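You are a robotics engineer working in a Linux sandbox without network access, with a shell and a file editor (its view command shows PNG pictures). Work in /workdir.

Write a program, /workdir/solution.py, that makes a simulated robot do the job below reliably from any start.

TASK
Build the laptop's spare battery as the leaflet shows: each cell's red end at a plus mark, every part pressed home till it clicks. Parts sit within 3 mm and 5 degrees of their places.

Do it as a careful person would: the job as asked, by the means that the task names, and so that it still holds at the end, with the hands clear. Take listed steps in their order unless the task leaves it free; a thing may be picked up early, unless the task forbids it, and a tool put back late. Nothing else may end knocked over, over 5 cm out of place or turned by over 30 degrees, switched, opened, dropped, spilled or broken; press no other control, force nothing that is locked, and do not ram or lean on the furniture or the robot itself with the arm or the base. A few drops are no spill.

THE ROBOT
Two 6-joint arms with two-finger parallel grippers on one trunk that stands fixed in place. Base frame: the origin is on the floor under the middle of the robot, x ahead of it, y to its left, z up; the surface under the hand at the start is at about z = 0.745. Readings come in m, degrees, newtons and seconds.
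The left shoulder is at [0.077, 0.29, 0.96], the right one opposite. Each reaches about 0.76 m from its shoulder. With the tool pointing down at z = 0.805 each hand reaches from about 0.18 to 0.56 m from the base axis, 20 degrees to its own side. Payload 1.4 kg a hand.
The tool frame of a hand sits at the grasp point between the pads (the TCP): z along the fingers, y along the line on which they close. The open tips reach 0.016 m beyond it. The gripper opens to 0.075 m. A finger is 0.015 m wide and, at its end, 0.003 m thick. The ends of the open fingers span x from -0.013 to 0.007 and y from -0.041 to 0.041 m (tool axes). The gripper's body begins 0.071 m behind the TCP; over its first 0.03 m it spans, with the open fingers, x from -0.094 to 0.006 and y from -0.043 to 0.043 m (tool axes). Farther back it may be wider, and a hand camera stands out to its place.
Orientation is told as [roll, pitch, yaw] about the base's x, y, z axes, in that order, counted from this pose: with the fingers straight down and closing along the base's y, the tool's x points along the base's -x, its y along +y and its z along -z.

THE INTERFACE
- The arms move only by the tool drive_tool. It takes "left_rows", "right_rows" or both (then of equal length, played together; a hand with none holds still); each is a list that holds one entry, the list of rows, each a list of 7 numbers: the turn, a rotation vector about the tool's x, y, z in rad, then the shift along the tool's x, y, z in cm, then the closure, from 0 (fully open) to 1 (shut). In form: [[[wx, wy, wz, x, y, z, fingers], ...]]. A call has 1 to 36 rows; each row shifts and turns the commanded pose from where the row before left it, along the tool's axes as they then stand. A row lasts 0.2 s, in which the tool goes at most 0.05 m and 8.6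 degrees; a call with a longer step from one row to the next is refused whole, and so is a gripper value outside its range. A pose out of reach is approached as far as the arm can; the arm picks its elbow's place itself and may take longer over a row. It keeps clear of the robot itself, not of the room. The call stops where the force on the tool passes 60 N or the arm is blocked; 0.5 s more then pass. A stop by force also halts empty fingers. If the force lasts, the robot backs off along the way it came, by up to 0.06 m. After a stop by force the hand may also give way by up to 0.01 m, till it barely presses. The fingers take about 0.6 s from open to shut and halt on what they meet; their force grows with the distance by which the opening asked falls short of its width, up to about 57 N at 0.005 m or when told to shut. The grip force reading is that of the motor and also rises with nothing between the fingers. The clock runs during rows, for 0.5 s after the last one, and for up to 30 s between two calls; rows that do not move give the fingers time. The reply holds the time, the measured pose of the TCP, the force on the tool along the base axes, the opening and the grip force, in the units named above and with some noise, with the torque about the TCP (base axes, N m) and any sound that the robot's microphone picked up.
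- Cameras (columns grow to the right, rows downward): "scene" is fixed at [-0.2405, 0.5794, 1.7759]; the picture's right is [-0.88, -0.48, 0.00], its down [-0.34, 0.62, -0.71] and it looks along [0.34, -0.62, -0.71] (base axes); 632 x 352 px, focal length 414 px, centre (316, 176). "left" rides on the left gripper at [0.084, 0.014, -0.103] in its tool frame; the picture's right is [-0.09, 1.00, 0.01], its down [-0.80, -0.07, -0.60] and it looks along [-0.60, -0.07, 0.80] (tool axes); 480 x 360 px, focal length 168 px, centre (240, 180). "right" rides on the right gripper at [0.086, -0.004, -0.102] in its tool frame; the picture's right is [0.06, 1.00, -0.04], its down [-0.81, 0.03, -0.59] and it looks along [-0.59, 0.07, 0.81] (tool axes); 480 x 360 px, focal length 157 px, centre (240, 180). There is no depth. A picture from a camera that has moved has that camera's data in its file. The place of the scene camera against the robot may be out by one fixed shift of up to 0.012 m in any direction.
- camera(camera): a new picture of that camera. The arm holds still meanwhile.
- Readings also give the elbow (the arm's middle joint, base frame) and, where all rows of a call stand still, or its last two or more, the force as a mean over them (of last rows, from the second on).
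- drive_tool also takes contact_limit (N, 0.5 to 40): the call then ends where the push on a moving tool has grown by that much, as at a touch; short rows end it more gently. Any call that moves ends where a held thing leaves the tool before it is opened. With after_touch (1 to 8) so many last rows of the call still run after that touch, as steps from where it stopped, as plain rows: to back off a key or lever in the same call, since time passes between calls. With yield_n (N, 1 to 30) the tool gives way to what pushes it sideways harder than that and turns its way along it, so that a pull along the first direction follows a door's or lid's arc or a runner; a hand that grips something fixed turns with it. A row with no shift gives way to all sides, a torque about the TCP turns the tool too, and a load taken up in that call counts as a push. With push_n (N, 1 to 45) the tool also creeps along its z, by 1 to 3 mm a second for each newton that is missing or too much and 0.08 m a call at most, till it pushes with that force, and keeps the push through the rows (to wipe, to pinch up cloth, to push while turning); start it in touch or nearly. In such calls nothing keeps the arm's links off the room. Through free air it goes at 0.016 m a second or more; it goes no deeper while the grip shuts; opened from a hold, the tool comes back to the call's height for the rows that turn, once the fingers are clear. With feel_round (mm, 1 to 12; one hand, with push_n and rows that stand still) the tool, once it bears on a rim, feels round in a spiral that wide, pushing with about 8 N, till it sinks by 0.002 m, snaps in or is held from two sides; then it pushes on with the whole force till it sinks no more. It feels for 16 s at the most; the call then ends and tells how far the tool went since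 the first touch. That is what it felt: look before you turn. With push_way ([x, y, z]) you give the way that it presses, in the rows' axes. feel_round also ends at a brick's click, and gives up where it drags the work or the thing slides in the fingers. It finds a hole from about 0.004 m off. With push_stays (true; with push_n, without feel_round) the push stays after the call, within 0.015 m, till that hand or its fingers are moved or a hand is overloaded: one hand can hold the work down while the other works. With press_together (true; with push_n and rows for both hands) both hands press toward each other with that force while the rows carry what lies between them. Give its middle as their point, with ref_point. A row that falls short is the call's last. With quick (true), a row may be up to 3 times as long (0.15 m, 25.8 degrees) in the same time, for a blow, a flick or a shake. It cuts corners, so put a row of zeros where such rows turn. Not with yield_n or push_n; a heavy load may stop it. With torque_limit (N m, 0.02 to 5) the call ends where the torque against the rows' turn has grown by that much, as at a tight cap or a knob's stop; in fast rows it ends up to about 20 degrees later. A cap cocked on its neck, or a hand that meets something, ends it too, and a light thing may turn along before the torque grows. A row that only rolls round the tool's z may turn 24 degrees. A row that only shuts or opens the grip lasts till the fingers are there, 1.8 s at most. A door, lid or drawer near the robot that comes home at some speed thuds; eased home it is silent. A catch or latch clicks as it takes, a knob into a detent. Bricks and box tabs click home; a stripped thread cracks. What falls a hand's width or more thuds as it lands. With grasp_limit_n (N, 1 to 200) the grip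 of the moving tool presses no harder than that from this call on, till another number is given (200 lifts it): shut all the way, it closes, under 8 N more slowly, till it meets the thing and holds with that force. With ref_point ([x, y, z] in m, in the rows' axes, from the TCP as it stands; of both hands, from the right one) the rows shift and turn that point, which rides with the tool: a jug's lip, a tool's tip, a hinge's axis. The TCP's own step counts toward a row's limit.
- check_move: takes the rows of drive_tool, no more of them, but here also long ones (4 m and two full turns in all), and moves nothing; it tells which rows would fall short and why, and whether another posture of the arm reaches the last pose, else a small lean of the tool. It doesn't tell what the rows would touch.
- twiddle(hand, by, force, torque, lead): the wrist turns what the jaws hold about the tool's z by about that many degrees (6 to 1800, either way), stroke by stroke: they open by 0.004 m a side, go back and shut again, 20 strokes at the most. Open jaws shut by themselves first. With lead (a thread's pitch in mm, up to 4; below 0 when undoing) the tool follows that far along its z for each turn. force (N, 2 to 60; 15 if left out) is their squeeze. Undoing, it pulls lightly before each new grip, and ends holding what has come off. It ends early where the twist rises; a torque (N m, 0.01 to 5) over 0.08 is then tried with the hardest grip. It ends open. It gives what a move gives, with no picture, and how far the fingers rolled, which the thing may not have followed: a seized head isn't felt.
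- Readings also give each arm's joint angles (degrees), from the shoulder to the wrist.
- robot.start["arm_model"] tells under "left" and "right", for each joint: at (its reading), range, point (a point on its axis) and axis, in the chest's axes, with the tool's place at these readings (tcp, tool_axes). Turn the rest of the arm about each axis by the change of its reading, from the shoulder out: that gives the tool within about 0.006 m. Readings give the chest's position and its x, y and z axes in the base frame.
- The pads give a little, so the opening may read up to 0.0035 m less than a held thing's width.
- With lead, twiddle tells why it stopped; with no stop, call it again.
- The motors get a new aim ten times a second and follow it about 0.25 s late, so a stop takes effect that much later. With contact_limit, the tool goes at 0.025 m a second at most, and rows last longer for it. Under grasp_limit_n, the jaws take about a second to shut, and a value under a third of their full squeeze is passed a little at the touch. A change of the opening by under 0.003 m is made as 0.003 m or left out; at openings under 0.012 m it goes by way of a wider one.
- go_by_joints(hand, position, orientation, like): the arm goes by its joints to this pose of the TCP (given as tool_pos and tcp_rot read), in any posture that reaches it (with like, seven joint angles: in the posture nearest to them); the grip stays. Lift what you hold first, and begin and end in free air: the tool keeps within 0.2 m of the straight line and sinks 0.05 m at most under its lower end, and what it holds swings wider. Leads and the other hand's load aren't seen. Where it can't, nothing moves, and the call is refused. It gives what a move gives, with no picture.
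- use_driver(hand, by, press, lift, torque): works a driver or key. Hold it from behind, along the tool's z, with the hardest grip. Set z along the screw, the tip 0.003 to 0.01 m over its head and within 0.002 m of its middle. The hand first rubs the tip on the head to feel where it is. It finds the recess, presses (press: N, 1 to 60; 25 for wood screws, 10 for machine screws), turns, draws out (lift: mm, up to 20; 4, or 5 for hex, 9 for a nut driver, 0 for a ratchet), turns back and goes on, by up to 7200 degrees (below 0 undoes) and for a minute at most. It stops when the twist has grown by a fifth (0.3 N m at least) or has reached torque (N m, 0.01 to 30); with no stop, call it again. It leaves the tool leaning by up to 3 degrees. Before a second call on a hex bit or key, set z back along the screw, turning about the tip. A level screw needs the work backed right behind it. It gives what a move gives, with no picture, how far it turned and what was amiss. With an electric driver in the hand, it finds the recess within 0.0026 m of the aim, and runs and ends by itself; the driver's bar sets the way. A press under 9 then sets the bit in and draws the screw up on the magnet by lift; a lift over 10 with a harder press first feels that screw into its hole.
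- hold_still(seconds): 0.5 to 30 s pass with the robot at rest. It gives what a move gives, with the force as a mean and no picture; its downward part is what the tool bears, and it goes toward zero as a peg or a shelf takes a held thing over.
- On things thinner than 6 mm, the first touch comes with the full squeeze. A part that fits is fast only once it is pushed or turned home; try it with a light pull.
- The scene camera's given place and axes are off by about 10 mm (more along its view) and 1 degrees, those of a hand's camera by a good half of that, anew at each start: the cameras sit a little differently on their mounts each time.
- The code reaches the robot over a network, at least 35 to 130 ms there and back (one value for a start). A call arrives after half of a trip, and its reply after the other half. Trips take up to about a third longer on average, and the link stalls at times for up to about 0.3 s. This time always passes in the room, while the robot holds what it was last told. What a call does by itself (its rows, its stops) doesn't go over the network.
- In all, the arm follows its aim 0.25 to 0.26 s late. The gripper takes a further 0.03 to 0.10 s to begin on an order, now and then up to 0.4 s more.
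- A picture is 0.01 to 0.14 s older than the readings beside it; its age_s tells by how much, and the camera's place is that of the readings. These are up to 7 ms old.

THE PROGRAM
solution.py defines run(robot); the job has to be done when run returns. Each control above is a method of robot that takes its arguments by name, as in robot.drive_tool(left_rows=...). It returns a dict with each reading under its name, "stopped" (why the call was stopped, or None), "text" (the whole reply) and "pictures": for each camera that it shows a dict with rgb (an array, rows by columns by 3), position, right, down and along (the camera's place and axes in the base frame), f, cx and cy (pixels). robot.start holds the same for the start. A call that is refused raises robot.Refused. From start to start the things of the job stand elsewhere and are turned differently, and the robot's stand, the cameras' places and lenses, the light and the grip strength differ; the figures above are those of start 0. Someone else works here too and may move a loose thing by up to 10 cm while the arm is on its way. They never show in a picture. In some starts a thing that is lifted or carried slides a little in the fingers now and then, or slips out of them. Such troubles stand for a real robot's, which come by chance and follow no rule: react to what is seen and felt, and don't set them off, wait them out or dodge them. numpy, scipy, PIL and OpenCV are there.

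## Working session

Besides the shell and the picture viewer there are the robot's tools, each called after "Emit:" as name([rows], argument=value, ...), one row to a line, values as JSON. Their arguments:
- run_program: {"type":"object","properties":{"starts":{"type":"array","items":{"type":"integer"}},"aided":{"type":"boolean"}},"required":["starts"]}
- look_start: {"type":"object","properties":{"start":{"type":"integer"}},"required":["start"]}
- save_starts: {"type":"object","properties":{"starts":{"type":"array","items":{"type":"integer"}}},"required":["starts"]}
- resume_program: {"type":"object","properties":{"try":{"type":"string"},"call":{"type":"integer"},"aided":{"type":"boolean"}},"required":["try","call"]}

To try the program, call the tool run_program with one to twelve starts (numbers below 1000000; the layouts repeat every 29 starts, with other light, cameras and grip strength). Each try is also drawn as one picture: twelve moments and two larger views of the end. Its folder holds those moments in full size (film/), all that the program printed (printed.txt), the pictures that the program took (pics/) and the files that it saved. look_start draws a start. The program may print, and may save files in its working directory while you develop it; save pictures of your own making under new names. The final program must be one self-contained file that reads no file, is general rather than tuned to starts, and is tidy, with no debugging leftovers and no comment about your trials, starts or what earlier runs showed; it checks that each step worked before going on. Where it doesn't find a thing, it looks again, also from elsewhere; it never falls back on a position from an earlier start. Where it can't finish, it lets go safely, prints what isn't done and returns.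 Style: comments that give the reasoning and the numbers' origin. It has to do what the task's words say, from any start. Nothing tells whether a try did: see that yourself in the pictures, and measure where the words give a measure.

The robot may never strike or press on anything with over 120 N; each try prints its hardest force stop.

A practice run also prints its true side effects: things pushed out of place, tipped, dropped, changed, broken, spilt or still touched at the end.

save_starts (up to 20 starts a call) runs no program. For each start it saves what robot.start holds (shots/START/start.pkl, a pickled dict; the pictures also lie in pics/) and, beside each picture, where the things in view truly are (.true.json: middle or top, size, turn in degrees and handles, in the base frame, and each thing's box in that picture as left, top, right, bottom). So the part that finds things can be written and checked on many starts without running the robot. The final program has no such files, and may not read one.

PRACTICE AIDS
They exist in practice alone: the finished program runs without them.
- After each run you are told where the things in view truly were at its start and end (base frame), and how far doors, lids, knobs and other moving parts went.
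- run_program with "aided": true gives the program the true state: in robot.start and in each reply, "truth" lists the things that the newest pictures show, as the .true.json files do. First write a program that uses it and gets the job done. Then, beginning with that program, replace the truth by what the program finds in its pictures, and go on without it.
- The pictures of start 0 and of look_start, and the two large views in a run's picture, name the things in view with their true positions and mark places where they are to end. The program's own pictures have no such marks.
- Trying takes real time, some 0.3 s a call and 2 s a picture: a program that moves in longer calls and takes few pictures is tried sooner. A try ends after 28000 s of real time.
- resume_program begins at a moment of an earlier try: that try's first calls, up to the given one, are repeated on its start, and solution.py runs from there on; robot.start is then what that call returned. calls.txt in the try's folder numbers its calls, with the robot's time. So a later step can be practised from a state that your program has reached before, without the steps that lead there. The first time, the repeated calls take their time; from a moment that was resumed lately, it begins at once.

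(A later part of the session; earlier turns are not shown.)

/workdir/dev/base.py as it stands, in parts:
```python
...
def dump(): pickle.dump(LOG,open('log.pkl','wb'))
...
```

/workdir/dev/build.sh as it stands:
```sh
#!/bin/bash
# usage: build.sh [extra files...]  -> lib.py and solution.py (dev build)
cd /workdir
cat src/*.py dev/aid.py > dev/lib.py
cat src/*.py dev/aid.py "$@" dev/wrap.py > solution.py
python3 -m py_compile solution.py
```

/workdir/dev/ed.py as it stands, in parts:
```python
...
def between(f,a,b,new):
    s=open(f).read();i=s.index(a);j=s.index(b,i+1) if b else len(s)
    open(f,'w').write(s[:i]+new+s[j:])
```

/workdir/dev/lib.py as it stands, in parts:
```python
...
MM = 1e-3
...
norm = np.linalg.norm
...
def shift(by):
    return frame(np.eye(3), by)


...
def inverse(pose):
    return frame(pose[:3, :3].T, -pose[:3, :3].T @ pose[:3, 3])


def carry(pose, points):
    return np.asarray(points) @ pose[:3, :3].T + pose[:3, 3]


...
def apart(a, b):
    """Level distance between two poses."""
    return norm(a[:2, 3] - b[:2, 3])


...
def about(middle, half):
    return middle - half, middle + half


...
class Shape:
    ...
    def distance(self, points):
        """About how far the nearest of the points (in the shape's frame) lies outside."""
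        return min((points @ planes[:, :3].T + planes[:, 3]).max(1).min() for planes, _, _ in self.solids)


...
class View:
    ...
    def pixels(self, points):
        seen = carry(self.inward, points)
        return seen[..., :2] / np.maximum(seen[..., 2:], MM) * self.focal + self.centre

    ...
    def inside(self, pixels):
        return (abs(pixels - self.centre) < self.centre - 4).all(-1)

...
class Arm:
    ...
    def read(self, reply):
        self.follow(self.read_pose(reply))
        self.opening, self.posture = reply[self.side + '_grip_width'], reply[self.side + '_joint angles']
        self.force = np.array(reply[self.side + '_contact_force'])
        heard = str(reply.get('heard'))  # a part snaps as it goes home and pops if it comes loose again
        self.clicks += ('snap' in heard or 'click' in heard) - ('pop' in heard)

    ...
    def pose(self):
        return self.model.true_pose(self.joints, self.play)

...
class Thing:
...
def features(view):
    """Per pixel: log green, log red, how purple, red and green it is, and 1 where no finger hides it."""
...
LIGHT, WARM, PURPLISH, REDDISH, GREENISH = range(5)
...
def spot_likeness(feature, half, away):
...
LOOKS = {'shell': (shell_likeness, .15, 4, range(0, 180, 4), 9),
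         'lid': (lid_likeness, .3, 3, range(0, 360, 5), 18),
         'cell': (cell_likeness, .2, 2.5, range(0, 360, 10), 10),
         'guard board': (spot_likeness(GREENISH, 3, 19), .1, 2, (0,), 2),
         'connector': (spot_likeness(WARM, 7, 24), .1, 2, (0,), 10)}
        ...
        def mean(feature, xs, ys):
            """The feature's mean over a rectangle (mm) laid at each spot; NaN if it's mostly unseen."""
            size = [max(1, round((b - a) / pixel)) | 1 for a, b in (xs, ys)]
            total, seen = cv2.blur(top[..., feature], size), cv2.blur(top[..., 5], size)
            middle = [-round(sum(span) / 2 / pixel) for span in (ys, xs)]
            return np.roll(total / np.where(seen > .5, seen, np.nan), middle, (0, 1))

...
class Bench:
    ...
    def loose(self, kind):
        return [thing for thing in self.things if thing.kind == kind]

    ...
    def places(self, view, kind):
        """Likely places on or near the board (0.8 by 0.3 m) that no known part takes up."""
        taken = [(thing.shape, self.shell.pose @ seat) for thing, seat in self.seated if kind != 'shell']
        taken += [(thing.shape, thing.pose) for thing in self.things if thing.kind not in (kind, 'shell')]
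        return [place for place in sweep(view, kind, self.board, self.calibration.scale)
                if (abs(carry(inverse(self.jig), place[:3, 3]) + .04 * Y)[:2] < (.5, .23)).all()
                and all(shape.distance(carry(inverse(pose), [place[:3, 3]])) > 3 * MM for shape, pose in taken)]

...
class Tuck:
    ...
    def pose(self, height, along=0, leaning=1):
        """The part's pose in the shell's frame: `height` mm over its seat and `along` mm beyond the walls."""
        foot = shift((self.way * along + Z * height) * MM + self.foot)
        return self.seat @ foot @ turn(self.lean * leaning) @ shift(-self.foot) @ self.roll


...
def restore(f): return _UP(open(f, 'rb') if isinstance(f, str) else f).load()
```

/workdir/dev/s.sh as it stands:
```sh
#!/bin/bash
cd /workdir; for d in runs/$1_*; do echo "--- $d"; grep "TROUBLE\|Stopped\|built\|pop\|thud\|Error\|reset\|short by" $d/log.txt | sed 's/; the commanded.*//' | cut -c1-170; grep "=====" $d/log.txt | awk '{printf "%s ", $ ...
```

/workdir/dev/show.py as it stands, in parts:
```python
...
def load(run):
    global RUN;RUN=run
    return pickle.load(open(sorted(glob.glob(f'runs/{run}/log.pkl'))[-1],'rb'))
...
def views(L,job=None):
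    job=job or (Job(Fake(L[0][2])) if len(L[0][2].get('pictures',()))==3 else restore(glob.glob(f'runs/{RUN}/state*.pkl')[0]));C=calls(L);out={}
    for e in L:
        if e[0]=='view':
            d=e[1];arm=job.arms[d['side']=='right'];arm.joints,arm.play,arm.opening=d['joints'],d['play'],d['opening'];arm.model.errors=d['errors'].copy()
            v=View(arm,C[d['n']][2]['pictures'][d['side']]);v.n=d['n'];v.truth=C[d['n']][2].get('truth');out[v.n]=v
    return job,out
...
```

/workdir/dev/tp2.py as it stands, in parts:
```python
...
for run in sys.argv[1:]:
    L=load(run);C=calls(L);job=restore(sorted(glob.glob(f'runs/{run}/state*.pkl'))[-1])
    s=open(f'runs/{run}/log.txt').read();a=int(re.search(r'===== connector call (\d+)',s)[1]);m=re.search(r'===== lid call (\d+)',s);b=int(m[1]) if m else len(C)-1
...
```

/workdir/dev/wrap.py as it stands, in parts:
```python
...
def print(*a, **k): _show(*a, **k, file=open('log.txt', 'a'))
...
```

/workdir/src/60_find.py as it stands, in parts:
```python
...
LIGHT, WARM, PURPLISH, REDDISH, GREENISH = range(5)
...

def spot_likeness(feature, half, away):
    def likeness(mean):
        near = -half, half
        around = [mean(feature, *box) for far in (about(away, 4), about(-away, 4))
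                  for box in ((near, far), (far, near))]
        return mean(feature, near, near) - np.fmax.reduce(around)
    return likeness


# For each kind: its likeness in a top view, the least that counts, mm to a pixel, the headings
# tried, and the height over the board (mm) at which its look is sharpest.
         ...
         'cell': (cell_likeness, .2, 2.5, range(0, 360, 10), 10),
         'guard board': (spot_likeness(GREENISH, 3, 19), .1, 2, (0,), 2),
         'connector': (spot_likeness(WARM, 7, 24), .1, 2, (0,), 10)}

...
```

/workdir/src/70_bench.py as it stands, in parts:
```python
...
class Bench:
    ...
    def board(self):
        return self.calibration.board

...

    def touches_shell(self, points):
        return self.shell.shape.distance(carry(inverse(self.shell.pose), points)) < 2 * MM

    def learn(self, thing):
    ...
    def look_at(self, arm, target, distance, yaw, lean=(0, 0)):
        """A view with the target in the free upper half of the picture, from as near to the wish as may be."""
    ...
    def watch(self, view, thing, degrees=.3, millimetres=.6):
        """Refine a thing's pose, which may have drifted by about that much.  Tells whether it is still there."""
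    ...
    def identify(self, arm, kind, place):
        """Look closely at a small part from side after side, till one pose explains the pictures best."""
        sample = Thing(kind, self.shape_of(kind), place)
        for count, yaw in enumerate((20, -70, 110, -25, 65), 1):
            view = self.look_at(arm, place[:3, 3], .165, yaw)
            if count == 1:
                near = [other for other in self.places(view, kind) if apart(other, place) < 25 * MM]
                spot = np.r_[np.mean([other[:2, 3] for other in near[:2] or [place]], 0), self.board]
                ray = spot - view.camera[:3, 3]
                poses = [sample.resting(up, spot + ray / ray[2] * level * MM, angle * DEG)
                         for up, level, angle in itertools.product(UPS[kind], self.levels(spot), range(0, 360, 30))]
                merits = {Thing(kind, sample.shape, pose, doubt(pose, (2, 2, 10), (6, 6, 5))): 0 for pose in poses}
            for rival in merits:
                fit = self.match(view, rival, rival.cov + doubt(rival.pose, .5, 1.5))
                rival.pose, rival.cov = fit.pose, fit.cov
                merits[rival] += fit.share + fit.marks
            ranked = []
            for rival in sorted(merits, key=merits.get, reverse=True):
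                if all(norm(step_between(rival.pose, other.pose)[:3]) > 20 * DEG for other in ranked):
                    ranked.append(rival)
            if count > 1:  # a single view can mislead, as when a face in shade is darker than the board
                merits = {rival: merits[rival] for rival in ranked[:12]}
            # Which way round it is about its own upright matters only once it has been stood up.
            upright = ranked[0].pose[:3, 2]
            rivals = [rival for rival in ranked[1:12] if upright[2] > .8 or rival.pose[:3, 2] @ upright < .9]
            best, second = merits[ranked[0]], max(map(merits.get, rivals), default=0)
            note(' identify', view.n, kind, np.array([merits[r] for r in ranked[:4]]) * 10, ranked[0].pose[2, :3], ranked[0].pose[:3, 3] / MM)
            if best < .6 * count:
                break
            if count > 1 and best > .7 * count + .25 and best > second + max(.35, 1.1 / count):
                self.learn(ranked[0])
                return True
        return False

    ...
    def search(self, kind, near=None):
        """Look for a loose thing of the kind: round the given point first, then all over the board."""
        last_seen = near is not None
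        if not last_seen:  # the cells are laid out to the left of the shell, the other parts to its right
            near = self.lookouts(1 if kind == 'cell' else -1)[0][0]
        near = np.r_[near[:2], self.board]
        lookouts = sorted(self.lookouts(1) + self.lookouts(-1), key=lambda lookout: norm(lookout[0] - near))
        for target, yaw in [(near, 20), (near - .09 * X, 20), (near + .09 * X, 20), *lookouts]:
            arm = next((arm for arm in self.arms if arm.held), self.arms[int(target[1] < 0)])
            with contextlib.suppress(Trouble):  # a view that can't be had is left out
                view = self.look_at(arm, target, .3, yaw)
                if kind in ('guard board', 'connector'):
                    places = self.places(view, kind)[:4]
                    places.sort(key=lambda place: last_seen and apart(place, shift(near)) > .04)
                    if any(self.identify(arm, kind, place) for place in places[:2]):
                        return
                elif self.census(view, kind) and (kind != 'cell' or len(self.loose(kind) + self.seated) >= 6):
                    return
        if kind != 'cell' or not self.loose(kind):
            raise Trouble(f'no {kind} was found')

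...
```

View /workdir/v/a.png

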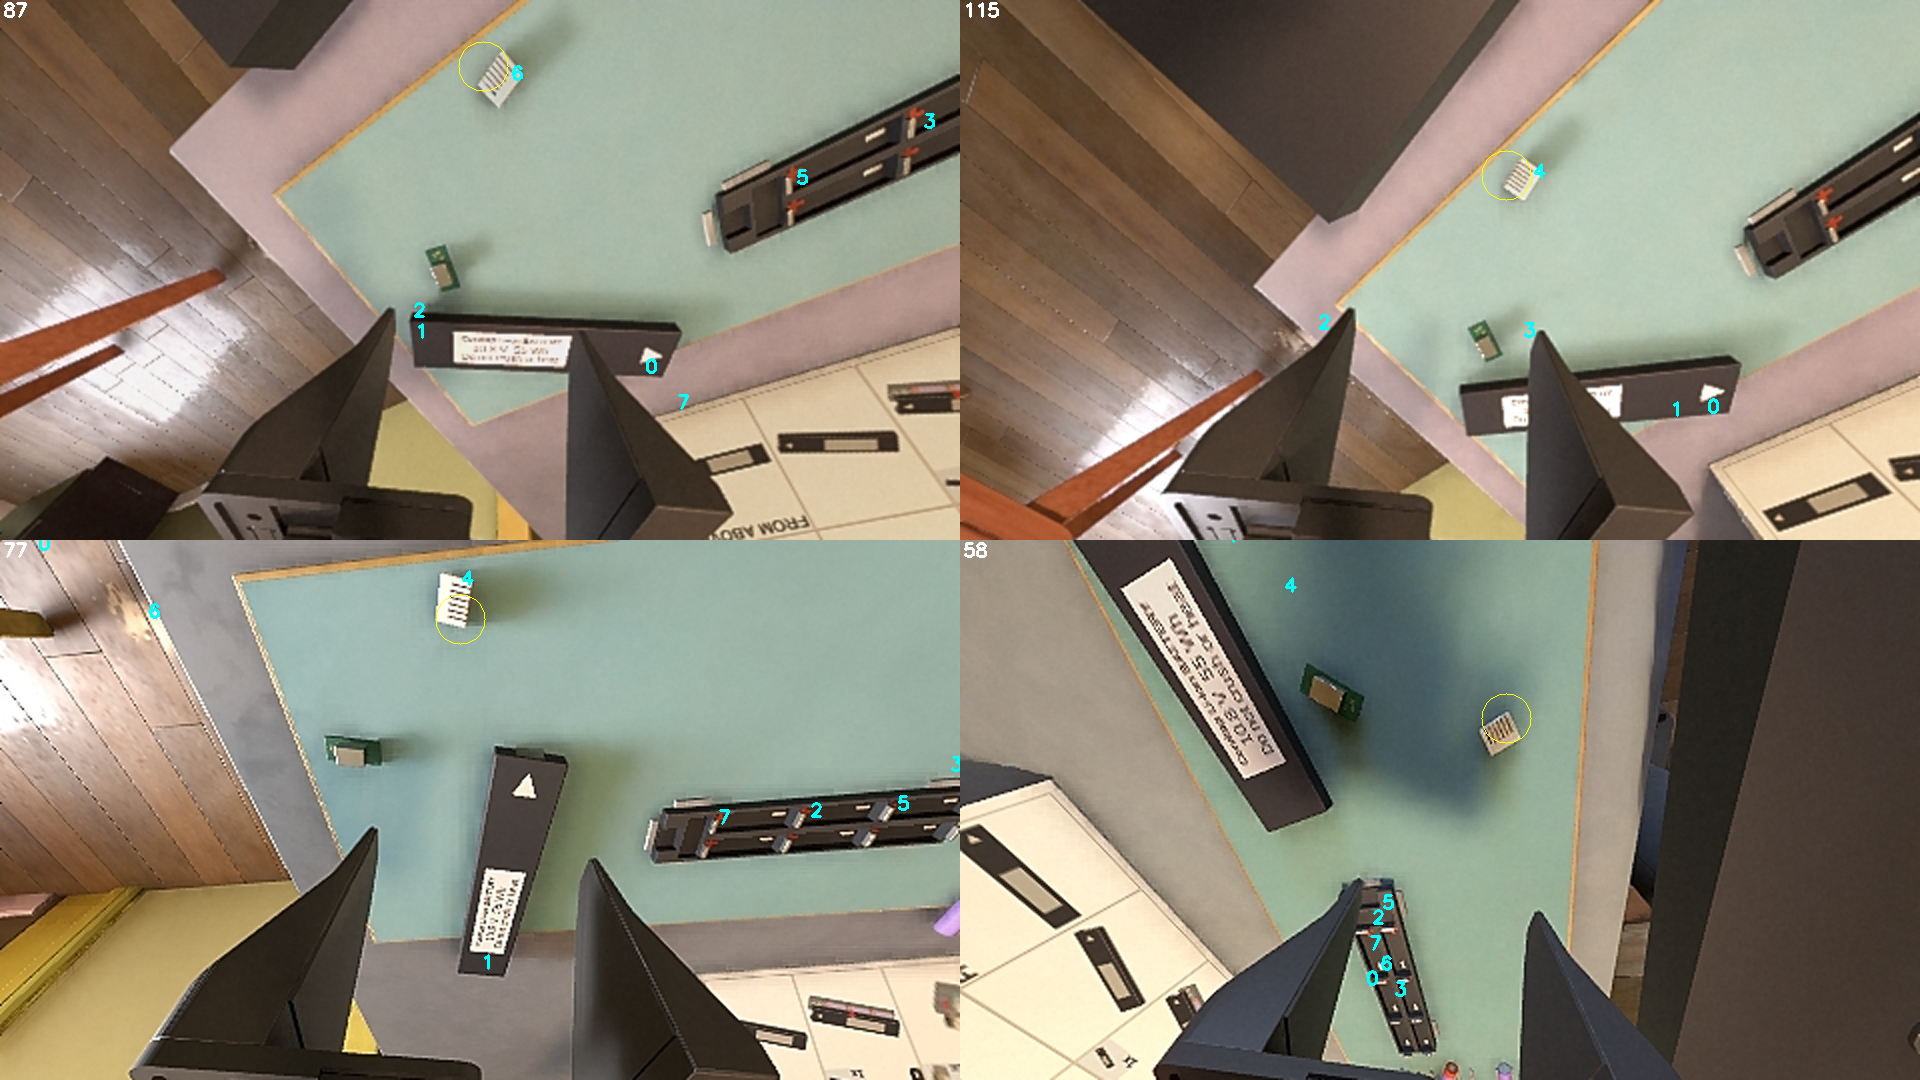

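```bash
cd /workdir && cat > dev/rk4.py <<'E'
"""cache far views with the true connector for ranking tests"""
from dev.show import *
from multiprocessing import Pool
def work(d):
    run=d[5:];L=load(run);S=[int(f.split('state')[1][:-4]) for f in glob.glob(d+'/state*.pkl')]
    if not S or min(S)==0: return []
    n0=min(S);job=restore(f'{d}/state{n0}.pkl');job.calibration.sightings=[];job.calibration.finger_fits={}
    L=[e for e in L if e[0]!='view' or e[1]['n']<=min(n0,120)];_,V=views(L,job);job.things=[t for t in job.things if t.kind!='connector'];o=[]
    for n,v in V.items():
        T=[t for t in v.truth if t['name']=='battery connector']
        if not T or v.arm.side=='left' or v.camera[2,3]<job.board+.19: continue
        sh=[t for t in L[0][2]['truth'] if t['name']=='battery shell'][0]
        c=np.array(T[0]['centre'])+(job.jig[:3,3]-sh['centre'])*(1,1,0);px=v.pixels(c)
        if not v.inside(px) or features(v)[int(px[1]),int(px[0]),-1]<.5: continue
        v.rgb=v.rgb.astype('u1');o.append((run,job,v,c))
    return o
if __name__=='__main__':
    R=sum(Pool(2).map(work,sorted(sum([glob.glob(f'runs/{a}_*') for a in sys.argv[1:]],[])),1),[]);print(len(R));pickle.dump(R,open('dev/far.pkl','wb'))
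E
python3 -m dev.rk4 039 040 041 045
cat > dev/rk5.py <<'E'
from dev.show import *
import dev.lib as lib
R=pickle.load(open('dev/far.pkl','rb'))
f0=lib.features
def feat(view):
    im=f0(view);logs=np.log(view.rgb+8);r,g,b=(logs-.5*np.median(logs[::4,::4],(0,1))).transpose(2,0,1)
    im[...,2]=-abs(r-g-.1)*im[...,5];im[...,3]=(r-g)*im[...,5]
    return im
lib.features=feat
w=spot_likeness(WARM,7,24);c=spot_likeness(2,7,24);c2=spot_likeness(3,7,24)
V={'now':(w,.1),'tent':(c,.02),'min':(lambda m:np.minimum(w(m),2*c(m)+.1),.1),'min3':(lambda m:np.minimum(w(m),3*c(m)+.12),.1),'minraw':(lambda m:np.minimum(w(m),2*c2(m)+.1),.1),'cap':(lambda m:np.minimum(w(m),.15)+c(m),.1)}
for name,(f,least) in V.items():
    lib.LOOKS['connector']=(f,least,2,(0,),10);K=[];bad=[]
    for run,job,v,c_ in R:
        v.rgb=v.rgb.astype('f4');P=job.places(v,'connector')
        k=next((i for i,p in enumerate(P) if norm((p[:3,3]-c_)[:2])<.028),9);K.append(min(k,9))
        if k>0: bad.append(f'{run}:{v.n}={k}')
    print(name,np.bincount(K),*(bad if len(bad)<25 else []))
E
python3 -m dev.rk5
```

```text
222
now [143  33  13   8   9   5   2   1   1   7]
tent [143  35  14   3   2   1   3   0   1  20]
min [183  12   5   2   1   0   0   0   0  19]
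min3 [185  10   3   5   2   1   0   0   0  16]
minraw [195   8   6   2   0   0   0   0   0  11]
cap [182  18   6   3   2   0   1   0   0  10]
```

```bash
cd /workdir && python3 - <<'E'
s=open('dev/rk5.py').read()
i=s.index("V={")
s=s[:i]+'''
def ring(mean,f,half=7,away=24):
    near=-half,half
    return mean(f,near,near),np.array([mean(f,*box) for far in (about(away,4),about(-away,4)) for box in ((near,far),(far,near))])
import warnings;warnings.simplefilter('ignore')
def f1(m):
    a,b=ring(m,3);return np.minimum(w(m),.15)+np.minimum(a-np.nanmean(b,0),.3)*(w(m)>.05)
def f2(m):
    a,b=ring(m,3);_,l=ring(m,WARM);return (w(m)>.05)*(.3+np.minimum(w(m),.3)+np.minimum(a-np.nanmean(b,0),.3)-.1*np.isnan(l).sum(0))
def f3(m):
    a,b=ring(m,3);return np.minimum(w(m),.25)*(1+4*np.clip(a-np.nanmean(b,0),0,.3))
def f4(m): return np.minimum(w(m),.25)*(1+6*np.clip(c2(m),0,.3))
V={'now':(w,.1),'minraw':(lambda m:np.minimum(w(m),2*c2(m)+.1),.1),'f1':(f1,.1),'f2':(f2,.1),'f3':(f3,.1),'f4':(f4,.1)}
for name,(f,least) in V.items():
    lib.LOOKS['connector']=(f,least,2,(0,),10);K=[];bad=[]
    for run,job,v,c_ in R:
        v.rgb=v.rgb.astype('f4');P=job.places(v,'connector');P.sort(key=lambda p:job.shell.shape.distance(carry(inverse(job.shell.pose),[p[:3,3]]))<.012)
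        k=next((i for i,p in enumerate(P) if norm((p[:3,3]-c_)[:2])<.028),9);K.append(min(k,9))
        if k>0: bad.append(f'{run}:{v.n}={k}'.replace('_start','/'))
    print(name,np.bincount(K),*(bad if len(bad)<20 else []))
'''
open('dev/rk5.py','w').write(s)
E
python3 -m dev.rk5
```

```text
now [160  30  13   9   3   0   0   0   0   7]
minraw [201   4   5   1   0   0   0   0   0  11]
f1 [187  19   3   1   3   0   0   1   0   8]
f2 [209   4   2   0   0   0   0   0   0   7] 039/13:37=11 039/14:37=1 039/15:34=1 040/1:39=9 040/13:38=10 041/15:36=1 041/37:38=9 041/38:46=9 045/15:34=1 045/40:38=9 045/41:34=9 045/42:38=2 045/59:38=2
f3 [191  10   5   4   2   1   0   1   0   8]
f4 [190  11   6   3   2   1   0   0   0   9]
```

```bash
cd /workdir && sed -e 's/v.camera\[2,3\]<job.board+.19/v.camera[2,3]>job.board+.19 or n<62/' -e 's/far.pkl/close.pkl/' -e 's/if not v.inside(px) or/if norm(px-(240,133))>50 or/' dev/rk4.py > dev/rk6.py && python3 -m dev.rk6 039 040 041 045 && cat > dev/rk5.py <<'E'
from dev.show import *
import dev.lib as lib
R=[r for r in pickle.load(open('dev/far.pkl','rb')) if r[2].n>47];Q=pickle.load(open('dev/close.pkl','rb'))
def contrasts(mean, feature, half, away):
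    near = -half, half
    around = [mean(feature, *box) for far in (about(away, 4), about(-away, 4)) for box in ((near, far), (far, near))]
    return mean(feature, near, near) - around
def mk(a,b,c=0):
    def f(mean):
        warm, light = (contrasts(mean, feature, 7, 24) for feature in (WARM, LIGHT))
        return (np.fmin.reduce(warm) > .05) * np.nansum(c+np.tanh(a * warm) + np.tanh(b * (warm - light)), 0)
    return f
def g(k,b):
    def f(mean):
        warm, light = (contrasts(mean, feature, 7, 24) for feature in (WARM, LIGHT))
        return np.tanh(k*np.fmin.reduce(warm)) * np.nansum(1+np.tanh(b * (warm - light)), 0)
    return f
V={'now':lib.LOOKS['connector'][:2],'44':(mk(4,4),.1),'331':(mk(3,3,1),.1),'g10,3':(g(10,3),1),'g6,4':(g(6,4),1),'g15,3':(g(15,3),1)}
for name,(f,least) in V.items():
    lib.LOOKS['connector']=(f,least,2,(0,),10);K=[];bad=[];E=[];N=[]
    for run,job,v,c_ in R:
        v.rgb=v.rgb.astype('f4');P=job.places(v,'connector');P.sort(key=lambda p:job.shell.shape.distance(carry(inverse(job.shell.pose),[p[:3,3]]))<.012)
        k=next((i for i,p in enumerate(P) if norm((p[:3,3]-c_)[:2])<.028),9);K.append(min(k,9));N.append(len(P))
        if k>0: bad.append(f'{run}:{v.n}={k}'.replace('_start','/'))
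    for run,job,v,c_ in Q:
        t=restore(f'runs/{run}/state%d.pkl'%min(int(f.split('state')[1][:-4]) for f in glob.glob(f'runs/{run}/state*.pkl'))).loose('connector')
        if not t or norm((t[0].pose[:3,3]-c_)[:2])>.02: continue
        v.rgb=v.rgb.astype('f4');near=[p for p in job.places(v,'connector') if apart(p,t[0].pose)<.025]
        E.append(norm(np.mean([p[:2,3] for p in near[:2]],0)-t[0].pose[:2,3])*1e3 if near else 99)
    print(name,np.bincount(K),np.mean(N).round(1),np.percentile(E,[50,90,100]),*(bad if len(bad)<10 else []))
E
python3 -m dev.rk5
```

```text
80
now [148  28   9   8   1] 6.3 [4.34 6.79 9.74]
44 [193   0   1] 11.4 [ 3.33  5.45 10.52] 041/31:51=2
331 [192   1   1] 11.5 [ 3.53  5.45 10.52] 039/14:52=1 041/31:51=2
g10,3 [192   1   1] 16.5 [ 3.02  5.49 12.31] 041/31:51=2 041/37:64=1
g6,4 [193   1] 10.2 [ 3.33  5.45 11.45] 041/31:51=1
g15,3 [191   2   1] 24.5 [ 3.24  5.51 13.18] 041/31:51=2 041/37:64=1 041/37:66=1
```

```bash
cd /workdir && python3 - <<'E'
from dev.ed import *
between('src/60_find.py','def spot_likeness','# For each kind: its likeness','''def contrasts(mean, feature, half, away):
    """By how much a small square exceeds each of four patches round it."""
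    near = -half, half
    around = [mean(feature, *box) for far in (about(away, 4), about(-away, 4)) for box in ((near, far), (far, near))]
    return mean(feature, near, near) - around


def guard_likeness(mean):
    return np.fmin.reduce(contrasts(mean, GREENISH, 3, 19))


def connector_likeness(mean):
    """On all sides it is brighter and redder than the board.  Far brighter counts no more: that is white on black."""
    warm, light = (contrasts(mean, feature, 7, 24) for feature in (WARM, LIGHT))
    return np.tanh(6 * np.fmin.reduce(warm)) * np.nansum(1 + np.tanh(4 * (warm - light)), 0)


''')
sub('src/60_find.py',"(spot_likeness(GREENISH, 3, 19), .1,","(guard_likeness, .1,","(spot_likeness(WARM, 7, 24), .1,","(connector_likeness, 1,")
sub('src/70_bench.py',
"""                merits[rival] += fit.share + fit.marks
""",
"""                sunk = -rival.shape.distance(carry(inverse(fit.pose) @ self.shell.pose, self.shell.shape.points))
                merits[rival] += (fit.share + fit.marks) * (sunk < 3.5 * MM)  # no wall can run through it
""",
"best > .7 * count + .25","best > .8 * count + .3",
"""                    places = self.places(view, kind)[:4]
                    places.sort(key=lambda place: last_seen and apart(place, shift(near)) > .04)
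                    if any(self.identify(arm, kind, place) for place in places[:2]):
                        return
""",
"""                    for _, place in sorted(enumerate(self.places(view, kind)), key=turn_of)[:2]:
                        if self.identify(arm, kind, place):
                            return
                        tried.append(place)
""",
"""        last_seen = near is not None
        if not""",
"""        def turn_of(candidate):
            \"\"\"The shell's tabs and marks look like small parts, so they wait, as do places already tried.\"\"\"
            rank, place = candidate
            rank += 4 * self.touches_shell([place[:3, 3]], 12) + 3 * sum(apart(place, other) < .025 for other in tried)
            return rank - 7 * (last_seen and apart(place, shift(near)) < .04)

        last_seen, tried = near is not None, []
        if not""",
"""    def touches_shell(self, points):
        return self.shell.shape.distance(carry(inverse(self.shell.pose), points)) < 2 * MM
""",
"""    def touches_shell(self, points, within=2):
        return self.shell.shape.distance(carry(inverse(self.shell.pose), points)) < within * MM
""")
E
dev/build.sh && cat > dev/rk5.py <<'E'
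from dev.show import *
R=[r for r in pickle.load(open('dev/far.pkl','rb')) if r[2].n>47];K=[]
for run,job,v,c_ in R:
    v.rgb=v.rgb.astype('f4');P=job.places(v,'connector');Q=[p for _,p in sorted(enumerate(P),key=lambda a:a[0]+4*job.touches_shell([a[1][:3,3]],12))]
    K.append([next((i for i,p in enumerate(A) if norm((p[:3,3]-c_)[:2])<.028),9) for A in(P,Q)])
for k in np.array(K).T: print(np.bincount(k))
E
python3 -m dev.rk5; cat dev/idr.py
```

```text
[189   4   1]
[193   1]
import sys,pickle
from dev.lib import *
C=pickle.load(open('dev/idcases.pkl','rb'))
for var in sys.argv[1:]:
    rows=[]
    for c,R in zip(C,pickle.load(open(f'dev/id_{var}.pkl','rb'))):
        t=c['truth']
        def right(p):
            if t['tilt']<20: return p[2,2]>.9 and abs(wrapped(heading(p[:3,0])-t['yaw']*DEG))<.4
            return p[2,2]<-.9 if t['tilt']>160 else p[2,0]>.9
        g=max((r for r in R if right(r[4])),key=lambda r:sum(r[:4]),default=(0,0,0,0));b=max((r for r in R if not right(r[4])),key=lambda r:sum(r[:4]))
        rows.append((sum(g[:4])-sum(b[:4]),c['run'],c['ns'][0],t['tilt'],np.round(g[:4],2),np.round(b[:4],2),b[4][2,:3].round()))
    rows.sort(key=lambda r:r[0]);print(var,'margins',np.percentile([r[0] for r in rows],[5,10,25,50]).round(2),'mean right',np.mean([r[4] for r in rows],0).round(2))
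    for r in rows[:8]: print('  %.2f'%r[0],*r[1:])
```

```bash
cd /workdir && python3 - <<'E'
from dev.ed import *
sub('src/70_bench.py',
"""            view = self.look_at(arm, place[:3, 3], .165, yaw)
""",
"""            view = self.look_at(arm, place[:3, 3], .165, yaw)
            if self.touches_shell([place[:3, 3]], 25):
                self.watch(view, self.shell, (.3, .3, 1), (2.5, 2.5, .7))
""")
E
dev/build.sh; rm -rf runs/00*/pics runs/01*/pics runs/02*/pics
```

```text
(no output)
```

Emit:
run_program(starts=[60,61,62,63,64,65,66,67,68,69,70,72], aided=true)

```text
start 60: the program ran to its end; ended at 2524 s after 1317 calls; force stops 0; side effects: none; picture: runs/046_start60/film.png
truly, at the start (base frame, m): battery cell middle [0.288, 0.258, 0.775], turned -83.0 degrees; battery cell middle [0.387, 0.266, 0.775], turned -81.0 degrees; battery cell middle [0.476, 0.164, 0.775], turned -80.0 degrees; battery cell middle [0.346, 0.109, 0.775], turned 97.0 degrees; battery cell middle [0.376, 0.151, 0.775], turned -85.0 degrees; battery cell middle [0.52, 0.175, 0.775], turned 98.0 degrees; guard board middle [0.252, -0.407, 0.762], turned -160.0 degrees; battery connector middle [0.348, -0.292, 0.773], turned -34.0 degrees; battery lid middle [0.483, -0.359, 0.775], turned 175.0 degrees; teal battery work board middle [0.41, -0.061, 0.762], turned -85.0 degrees; battery shell middle [0.446, -0.057, 0.778], turned -85.0 degrees
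truly, at the end (base frame, m): battery cell middle [0.425, 0.02, 0.782], turned -83.0 degrees; battery cell middle [0.45, 0.023, 0.782], turned -83.0 degrees; battery cell middle [0.434, -0.048, 0.782], turned -82.0 degrees; battery cell middle [0.459, -0.045, 0.782], turned -84.0 degrees; battery cell middle [0.467, -0.114, 0.782], turned -83.0 degrees; battery cell middle [0.442, -0.117, 0.782], turned -83.0 degrees; guard board middle [0.307, -0.07, 0.774], turned -87.0 degrees; battery connector middle [0.348, -0.292, 0.773], turned -33.0 degrees; battery lid middle [0.483, -0.359, 0.775], turned 175.0 degrees; water bottle middle [-0.11, 0.572, 0.966], turned 38.0 degrees

start 61: the program ran to its end; ended at 1046 s after 780 calls; force stops 0; side effects: none; picture: runs/046_start61/film.png
truly, at the start (base frame, m): battery cell middle [0.374, 0.355, 0.764], turned 70.0 degrees; battery cell middle [0.477, 0.35, 0.764], turned -93.0 degrees; battery cell middle [0.572, 0.353, 0.764], turned -75.0 degrees; battery cell middle [0.361, 0.225, 0.764], turned 81.0 degrees; battery cell middle [0.473, 0.265, 0.764], turned -93.0 degrees; battery cell middle [0.575, 0.194, 0.764], turned -71.0 degrees; guard board middle [0.335, -0.288, 0.763], turned -21.0 degrees; battery connector middle [0.358, -0.229, 0.762], turned -67.0 degrees; battery lid middle [0.529, -0.218, 0.764], turned -103.0 degrees; teal battery work board middle [0.477, 0.05, 0.752], turned -93.0 degrees; battery shell middle [0.515, 0.046, 0.766], turned -93.0 degrees
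truly, at the end (base frame, m): battery lid middle [0.515, 0.045, 0.772], turned -93.0 degrees

start 62: the program ran to its end; ended at 1082 s after 794 calls; force stops 0; side effects: none; picture: runs/046_start62/film.png
truly, at the start (base frame, m): battery cell middle [0.293, 0.33, 0.766], turned 91.0 degrees; battery cell middle [0.349, 0.331, 0.766], turned -89.0 degrees; battery cell middle [0.4, 0.401, 0.766], turned -128.0 degrees; battery cell middle [0.294, 0.242, 0.766], turned 91.0 degrees; battery cell middle [0.351, 0.244, 0.766], turned -89.0 degrees; battery cell middle [0.503, 0.239, 0.766], turned -153.0 degrees; guard board middle [0.257, -0.218, 0.764], turned 61.0 degrees; battery connector middle [0.32, -0.226, 0.764], turned -20.0 degrees; battery lid middle [0.413, -0.291, 0.766], turned -99.0 degrees; teal battery work board middle [0.37, 0.024, 0.754], turned -89.0 degrees; battery shell middle [0.407, 0.025, 0.766], turned -89.0 degrees
truly, at the end (base frame, m): battery connector middle [0.41, -0.081, 0.769], turned -90.0 degrees; battery lid middle [0.408, 0.027, 0.772], turned -89.0 degrees

start 63: the program ran to its end; ended at 1177 s after 810 calls; force stops 0; side effects: none; picture: runs/046_start63/film.png
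truly, at the start (base frame, m): battery cell middle [0.252, 0.303, 0.765], turned -155.0 degrees; battery cell middle [0.348, 0.308, 0.765], turned -160.0 degrees; battery cell middle [0.479, 0.265, 0.765], turned -177.0 degrees; battery cell middle [0.278, 0.145, 0.766], turned 87.0 degrees; battery cell middle [0.366, 0.194, 0.765], turned 73.0 degrees; battery cell middle [0.491, 0.208, 0.765], turned 7.0 degrees; guard board middle [0.253, -0.441, 0.764], turned 130.0 degrees; battery connector middle [0.23, -0.33, 0.764], turned 0.0 degrees; battery lid middle [0.421, -0.411, 0.766], turned 96.0 degrees; battery shell middle [0.375, -0.079, 0.765], turned -93.0 degrees; teal battery work board middle [0.337, -0.077, 0.754], turned -93.0 degrees; battery leaflet middle [0.694, -0.056, 0.879], turned -97.0 degrees
truly, at the end (base frame, m): battery cell middle [0.362, -0.121, 0.768], turned -92.0 degrees; battery cell middle [0.365, -0.057, 0.768], turned -93.0 degrees; battery cell middle [0.368, 0.008, 0.768], turned -92.0 degrees; battery cell middle [0.385, -0.123, 0.768], turned -92.0 degrees; battery cell middle [0.392, 0.007, 0.768], turned -93.0 degrees; battery cell middle [0.388, -0.058, 0.768], turned -93.0 degrees; guard board middle [0.371, -0.165, 0.77], turned -93.0 degrees; battery connector middle [0.37, -0.183, 0.768], turned -93.0 degrees; battery lid middle [0.376, -0.075, 0.771], turned -93.0 degrees

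start 64: the program ran to its end; ended at 1059 s after 751 calls; force stops 0; side effects: none; picture: runs/046_start64/film.png
truly, at the start (base frame, m): battery cell middle [0.25, 0.338, 0.771], turned 51.0 degrees; battery cell middle [0.328, 0.275, 0.771], turned 89.0 degrees; battery cell middle [0.415, 0.346, 0.771], turned 171.0 degrees; battery cell middle [0.267, 0.187, 0.771], turned -91.0 degrees; battery cell middle [0.327, 0.201, 0.771], turned 88.0 degrees; battery cell middle [0.424, 0.151, 0.771], turned -92.0 degrees; guard board middle [0.249, -0.358, 0.769], turned 147.0 degrees; battery connector middle [0.217, -0.32, 0.769], turned 111.0 degrees; battery lid middle [0.385, -0.273, 0.771], turned -41.0 degrees; teal battery work board middle [0.338, -0.036, 0.759], turned -91.0 degrees; battery shell middle [0.377, -0.037, 0.77], turned -91.0 degrees; battery leaflet middle [0.678, -0.056, 0.884], turned -95.0 degrees
truly, at the end (base frame, m): battery cell middle [0.367, -0.015, 0.773], turned -91.0 degrees; battery cell middle [0.389, -0.081, 0.773], turned -91.0 degrees; battery cell middle [0.366, -0.08, 0.773], turned -90.0 degrees; battery cell middle [0.391, -0.016, 0.773], turned -90.0 degrees; battery cell middle [0.368, 0.05, 0.773], turned -91.0 degrees; battery cell middle [0.392, 0.05, 0.773], turned -91.0 degrees; guard board middle [0.377, -0.123, 0.775], turned -91.0 degrees; battery connector middle [0.376, -0.142, 0.773], turned -91.0 degrees; battery lid middle [0.378, -0.033, 0.777], turned -91.0 degrees

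start 65: the program ran to its end; ended at 1168 s after 812 calls; force stops 0; side effects: none; picture: runs/046_start65/film.png
truly, at the start (base frame, m): battery cell middle [0.263, 0.19, 0.768], turned -92.0 degrees; battery cell middle [0.323, 0.188, 0.768], turned 88.0 degrees; battery cell middle [0.429, 0.243, 0.768], turned 43.0 degrees; battery cell middle [0.28, 0.067, 0.768], turned -104.0 degrees; battery cell middle [0.32, 0.103, 0.768], turned 88.0 degrees; battery cell middle [0.465, 0.11, 0.768], turned 45.0 degrees; battery connector middle [0.228, -0.38, 0.767], turned 125.0 degrees; battery lid middle [0.384, -0.425, 0.769], turned -9.0 degrees; battery shell middle [0.369, -0.113, 0.768], turned -92.0 degrees; teal battery work board middle [0.329, -0.112, 0.756], turned -92.0 degrees; battery leaflet middle [0.668, -0.218, 0.881], turned -83.0 degrees
truly, at the end (base frame, m): battery cell middle [0.38, -0.162, 0.772], turned -92.0 degrees; battery cell middle [0.36, -0.028, 0.771], turned -91.0 degrees; battery cell middle [0.384, -0.029, 0.772], turned -92.0 degrees; battery cell middle [0.382, -0.095, 0.771], turned -92.0 degrees; battery cell middle [0.358, -0.094, 0.772], turned -92.0 degrees; battery lid middle [0.37, -0.113, 0.774], turned -92.0 degrees; battery shell middle [0.37, -0.113, 0.768], turned -92.0 degrees; teal battery work board middle [0.33, -0.112, 0.756], turned -92.0 degrees; water bottle middle [-0.114, 0.564, 0.96], turned 31.0 degrees

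start 66: the program ran to its end; ended at 958 s after 713 calls; force stops 0; side effects: none; picture: runs/046_start66/film.png
truly, at the start (base frame, m): battery cell middle [0.305, 0.292, 0.763], turned 123.0 degrees; battery cell middle [0.421, 0.317, 0.763], turned -91.0 degrees; battery cell middle [0.532, 0.254, 0.763], turned 6.0 degrees; battery cell middle [0.305, 0.172, 0.763], turned 91.0 degrees; battery cell middle [0.386, 0.237, 0.766], turned -17.0 degrees; battery cell middle [0.526, 0.201, 0.763], turned 100.0 degrees; guard board middle [0.319, -0.292, 0.761], turned -141.0 degrees; battery connector middle [0.394, -0.208, 0.761], turned 84.0 degrees; battery lid middle [0.543, -0.317, 0.763], turned -96.0 degrees; teal battery work board middle [0.428, 0.016, 0.751], turned -91.0 degrees; battery shell middle [0.465, 0.015, 0.762], turned -91.0 degrees
truly, at the end (base frame, m): battery cell middle [0.452, -0.033, 0.765], turned -91.0 degrees; guard board middle [0.463, -0.076, 0.767], turned -92.0 degrees; battery connector middle [0.462, -0.095, 0.766], turned -91.0 degrees; battery lid middle [0.465, 0.015, 0.768], turned -91.0 degrees; water bottle middle [-0.018, 0.718, 0.955], turned 48.0 degrees

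start 67: the program ran to its end; ended at 1057 s after 783 calls; force stops 0; side effects: none; picture: runs/046_start67/film.png
truly, at the start (base frame, m): battery cell middle [0.327, 0.248, 0.764], turned 86.0 degrees; battery cell middle [0.384, 0.244, 0.764], turned -94.0 degrees; battery cell middle [0.488, 0.244, 0.764], turned 141.0 degrees; battery cell middle [0.345, 0.17, 0.764], turned -87.0 degrees; battery cell middle [0.378, 0.157, 0.764], turned -94.0 degrees; battery cell middle [0.497, 0.088, 0.764], turned -8.0 degrees; guard board middle [0.446, -0.289, 0.762], turned -22.0 degrees; battery connector middle [0.211, -0.358, 0.762], turned 166.0 degrees; battery lid middle [0.459, -0.409, 0.764], turned -24.0 degrees; battery shell middle [0.416, -0.068, 0.767], turned -94.0 degrees; teal battery work board middle [0.379, -0.064, 0.751], turned -94.0 degrees; battery leaflet middle [0.722, -0.11, 0.877], turned -96.0 degrees
truly, at the end (base frame, m): battery cell middle [0.412, -0.032, 0.77], turned -94.0 degrees; battery cell middle [0.442, 0.035, 0.77], turned -95.0 degrees; battery cell middle [0.406, -0.1, 0.77], turned -95.0 degrees; battery cell middle [0.431, -0.102, 0.77], turned -95.0 degrees; battery cell middle [0.417, 0.037, 0.77], turned -95.0 degrees; battery cell middle [0.437, -0.033, 0.77], turned -95.0 degrees; guard board middle [0.415, -0.147, 0.772], turned -95.0 degrees; battery connector middle [0.414, -0.166, 0.77], turned -94.0 degrees; battery lid middle [0.423, -0.051, 0.774], turned -94.0 degrees

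start 68: the program ran to its end; ended at 1035 s after 757 calls; force stops 0; side effects: none; picture: runs/046_start68/film.png
truly, at the start (base frame, m): battery cell middle [0.398, 0.281, 0.77], turned -95.0 degrees; battery cell middle [0.456, 0.276, 0.77], turned 85.0 degrees; battery cell middle [0.58, 0.274, 0.77], turned 115.0 degrees; battery cell middle [0.318, 0.143, 0.77], turned -76.0 degrees; battery cell middle [0.482, 0.263, 0.77], turned -90.0 degrees; guard board middle [0.36, -0.375, 0.769], turned 164.0 degrees; battery connector middle [0.288, -0.285, 0.768], turned -112.0 degrees; battery lid middle [0.498, -0.287, 0.77], turned 162.0 degrees; water bottle middle [0.087, 0.648, 0.962], turned -40.0 degrees; teal battery work board middle [0.444, -0.027, 0.758], turned -95.0 degrees; battery shell middle [0.482, -0.03, 0.77], turned -95.0 degrees; mug middle [-0.111, 0.673, 0.901], turned 169.0 degrees
truly, at the end (base frame, m): battery cell middle [0.502, 0.052, 0.773], turned -94.0 degrees; battery cell middle [0.478, 0.054, 0.773], turned -94.0 degrees; battery cell middle [0.496, -0.014, 0.773], turned -95.0 degrees; battery cell middle [0.467, -0.078, 0.773], turned -95.0 degrees; battery lid middle [0.483, -0.031, 0.776], turned -95.0 degrees; water bottle middle [0.087, 0.648, 0.962], turned -40.0 degrees

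start 69: the program ran to its end; ended at 1027 s after 765 calls; force stops 0; side effects: none; picture: runs/046_start69/film.png
truly, at the start (base frame, m): battery cell middle [0.329, 0.31, 0.76], turned 137.0 degrees; battery cell middle [0.446, 0.288, 0.76], turned 89.0 degrees; battery cell middle [0.512, 0.348, 0.76], turned -3.0 degrees; battery cell middle [0.377, 0.243, 0.76], turned -26.0 degrees; battery cell middle [0.445, 0.2, 0.76], turned -91.0 degrees; battery cell middle [0.51, 0.16, 0.76], turned -168.0 degrees; guard board middle [0.397, -0.317, 0.758], turned 81.0 degrees; battery connector middle [0.441, -0.259, 0.758], turned 46.0 degrees; battery lid middle [0.558, -0.296, 0.76], turned -118.0 degrees; teal battery work board middle [0.456, -0.02, 0.748], turned -91.0 degrees; battery shell middle [0.493, -0.02, 0.76], turned -91.0 degrees
truly, at the end (base frame, m): battery cell middle [0.482, 0.068, 0.763], turned -90.0 degrees; battery cell middle [0.507, 0.067, 0.763], turned -91.0 degrees; battery cell middle [0.482, 0.001, 0.763], turned -91.0 degrees; battery cell middle [0.505, -0.066, 0.763], turned -91.0 degrees; battery cell middle [0.506, 0.001, 0.763], turned -90.0 degrees; battery cell middle [0.481, -0.065, 0.763], turned -91.0 degrees; battery lid middle [0.493, -0.017, 0.766], turned -91.0 degrees

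start 70: the program ran to its end; ended at 963 s after 718 calls; force stops 1, the hardest at 60 N; side effects: none; picture: runs/046_start70/film.png
truly, at the start (base frame, m): battery cell middle [0.296, 0.416, 0.772], turned -138.0 degrees; battery cell middle [0.364, 0.441, 0.772], turned -49.0 degrees; battery cell middle [0.501, 0.422, 0.772], turned 73.0 degrees; battery cell middle [0.264, 0.351, 0.772], turned -164.0 degrees; battery cell middle [0.337, 0.246, 0.772], turned 138.0 degrees; battery cell middle [0.462, 0.285, 0.775], turned -173.0 degrees; guard board middle [0.324, -0.239, 0.77], turned 153.0 degrees; battery connector middle [0.567, -0.197, 0.77], turned -80.0 degrees; battery lid middle [0.553, -0.128, 0.772], turned -167.0 degrees; teal battery work board middle [0.416, 0.085, 0.76], turned -84.0 degrees; battery shell middle [0.455, 0.089, 0.771], turned -84.0 degrees
truly, at the end (base frame, m): battery cell middle [0.441, 0.109, 0.774], turned -85.0 degrees; battery cell middle [0.464, 0.111, 0.774], turned -84.0 degrees; battery cell middle [0.458, 0.175, 0.774], turned -84.0 degrees; battery cell middle [0.447, 0.045, 0.774], turned -84.0 degrees; battery cell middle [0.471, 0.048, 0.774], turned -84.0 degrees; battery cell middle [0.435, 0.172, 0.774], turned -84.0 degrees; battery lid middle [0.454, 0.093, 0.777], turned -84.0 degrees

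start 72: the program ran to its end; ended at 1088 s after 749 calls; force stops 0; side effects: none; picture: runs/046_start72/film.png
truly, at the start (base frame, m): battery cell middle [0.377, 0.263, 0.774], turned 6.0 degrees; battery cell middle [0.368, 0.192, 0.774], turned -98.0 degrees; battery cell middle [0.534, 0.191, 0.774], turned 75.0 degrees; battery cell middle [0.326, 0.101, 0.774], turned 85.0 degrees; battery cell middle [0.359, 0.102, 0.774], turned 88.0 degrees; battery cell middle [0.501, 0.073, 0.774], turned -157.0 degrees; guard board middle [0.312, -0.448, 0.772], turned 72.0 degrees; battery connector middle [0.234, -0.34, 0.772], turned 14.0 degrees; battery lid middle [0.422, -0.417, 0.774], turned 53.0 degrees; battery shell middle [0.413, -0.131, 0.774], turned -95.0 degrees; teal battery work board middle [0.376, -0.127, 0.762], turned -95.0 degrees; battery leaflet middle [0.717, -0.185, 0.887], turned -97.0 degrees
truly, at the end (base frame, m): battery cell middle [0.433, -0.042, 0.777], turned -96.0 degrees; battery cell middle [0.397, -0.172, 0.777], turned -94.0 degrees; battery lid middle [0.413, -0.125, 0.78], turned -95.0 degrees; battery shell middle [0.413, -0.125, 0.774], turned -95.0 degrees; teal battery work board middle [0.376, -0.127, 0.762], turned -95.0 degrees
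```

```bash
cd /workdir && dev/s.sh 046; python3 -m dev.t 046_start60 0 0 guard; sed -n '/===== guard/,$p' runs/046_start60/log.txt | grep "PLAN\|TROUBLE\|grip\|level" | cut -c1-130 | head -40; grep "identify.*guard" runs/046_start60/log.txt | cut -c1-110 | head -24
```

```text
--- runs/046_start60
  reset False [-0.8  0.8  0.7]
TROUBLE 259 stopped in row 6 (right hand): the held thing left the tool
  reset False [ 0.7  0.7 -0.3]
TROUBLE 275 stopped in row 6 (right hand): the held thing left the tool
  reset False [-0.3  0.1 -0.3]
TROUBLE 358 stopped in row 5 (left hand): the held thing left the tool
TROUBLE 838 no guard board was found
TROUBLE 994 no guard board was found
TROUBLE 1174 no guard board was found
TROUBLE 1316 no guard board was found
Stopped: no guard board was found.  Not fitted: guard board, connector, lid
90 156 220 345 425 493 593 
--- runs/046_start61
  reset False [-1.4 -0.9  0.4]
TROUBLE 376 stopped in row 2 (left hand): the held thing left the tool
The battery is built: every part has clicked home.
86 158 228 297 362 448 519 601 689 
--- runs/046_start62
TROUBLE 476 the cell is not where it was
  reset False [0.7 0.5 0.8]
TROUBLE 735 stopped in row 4 (right hand): the held thing left the tool
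The battery is built: every part has clicked home.
79 143 212 278 349 443 548 628 715 
--- runs/046_start63
  reset False [ 1.   0.3 -0.7]
TROUBLE 252 stopped in row 2 (right hand): the held thing left the tool
TROUBLE 582 the shell is not where it was
The battery is built: every part has clicked home.
90 157 219 277 370 464 561 658 763 
--- runs/046_start64
TROUBLE 223 the cell is not where it was
The battery is built: every part has clicked home.
81 157 220 288 350 411 507 580 665 
--- runs/046_start65
  reset False [-0.2  0.1 -0.3]
TROUBLE 261 stopped in row 8 (right hand): the held thing left the tool
TROUBLE 724 the right arm does not reach
The battery is built: every part has clicked home.
97 171 236 326 395 467 530 624 710 
--- runs/046_start66
TROUBLE 150 the cell is not where it was
The battery is built: every part has clicked home.
73 147 216 302 366 434 530 581 658 
--- runs/046_start67
TROUBLE 487 the cell is not where it was
The battery is built: every part has clicked home.
68 139 207 299 373 446 556 608 704 
--- runs/046_start68
TROUBLE 257 the cell is not where it was
The battery is built: every part has clicked home.
89 155 220 336 401 475 567 620 705 
--- runs/046_start69
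The battery is built: every part has clicked home.
87 162 240 344 409 489 590 638 717 
--- runs/046_start70
TROUBLE 287 the cell is not where it was
  reset False [0.6 0.3 1.2]
  reset False [0.  0.1 0.8]
The battery is built: every part has clicked home.
74 145 210 284 351 410 503 564 667 
--- runs/046_start72
  reset False [ 1.7 -1.3  0.3]
TROUBLE 97 stopped in row 6 (left hand): the held thing left the tool
The battery is built: every part has clicked home.
82 173 246 312 383 452 549 593 700 
0 None  ('boar', [252, -407, 762], -160, 180)
PLAN guard board 3.81 45.85 right [ 0. -1.  0.] 20.66 0 True
 grip 39.1 39.78 [-0.2  0.1  0.1  0.  -0.6  0. ]
TROUBLE 838 no guard board was found
TROUBLE 994 no guard board was found
TROUBLE 1174 no guard board was found
TROUBLE 1316 no guard board was found
 identify 62 guard board [7.8 7.5 5.1 5. ] [ 0.  0. -1.] [ 246.9 -409.7  760.9]
 identify 67 guard board [16.3 16.3 10.2 10.1] [ 0.  0. -1.] [ 246.3 -409.6  762.6]
 identify 72 guard board [25.2 25.2 14.7 14.4] [ 0.  0. -1.] [ 247.8 -409.9  762.4]
 identify 77 guard board [35.  34.9 19.8 19.4] [ 0.  0. -1.] [ 246.6 -409.5  761.8]
 identify 80 guard board [45.  44.9 24.8 24.4] [ 0.  0. -1.] [ 247.4 -409.6  761. ]
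 identify 632 guard board [9.  9.  8.2 7. ] [-1.   0.  -0.3] [308.2 -70.9 769.3]
 identify 638 guard board [17.8 17.8 13.3 13.1] [ 1.   0.  -0.3] [308.3 -71.  770.7]
 identify 642 guard board [25.  24.9 16.8 16.8] [ 1.   0.  -0.3] [309.1 -70.2 770.1]
 identify 647 guard board [34.6 34.5 22.2 22.1] [ 1.   0.  -0.3] [307.9 -70.9 770.2]
 identify 652 guard board [41.9 41.7 25.3 25.1] [ 1.   0.  -0.3] [308.8 -71.1 770.1]
 identify 657 guard board [8.9 8.9 7.1 6.5] [ 1.   0.  -0.3] [307.9 -70.5 769. ]
 identify 662 guard board [17.8 17.8 13.2 12.6] [-1.   0.  -0.3] [308.1 -70.8 770.1]
 identify 667 guard board [22.4 22.4 17.8 16.6] [-1.   0.  -0.3] [308.9 -70.6 769.4]
 identify 672 guard board [31.6 31.6 23.8 23.1] [-1.   0.  -0.3] [308.3 -71.  770.7]
 identify 675 guard board [40.2 40.2 26.7 24. ] [-1.   0.  -0.3] [308.3 -71.  770.1]
 identify 682 guard board [9.4 9.4 7.7 6.1] [-1.   0.  -0.3] [307.9 -70.9 770.3]
 identify 687 guard board [18.4 18.4 14.2 11.8] [-1.   0.  -0.3] [307.8 -70.3 770.6]
 identify 690 guard board [23.7 23.4 19.1 16.4] [ 1.   0.  -0.3] [308.5 -70.  770.1]
 identify 693 guard board [33.5 33.1 22.4 20.5] [ 1.   0.  -0.3] [308.1 -70.7 770.4]
 identify 696 guard board [41.8 41.4 25.5 24.6] [ 1.   0.  -0.3] [308.1 -71.  770. ]
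 identify 700 guard board [5.6 5.6 5.  5. ] [0. 0. 1.] [426.9 -33.5 777.8]
 identify 705 guard board [9.2 9.2 6.9 6.3] [ 1.   0.  -0.3] [308.4 -70.8 768.8]
 identify 710 guard board [18.3 18.3 12.6 12.2] [ 1.   0.  -0.3] [308.2 -71.2 769.9]
 identify 713 guard board [25.5 25.4 15.9 15.1] [-1.   0.  -0.3] [308.8 -69.9 769.2]
```

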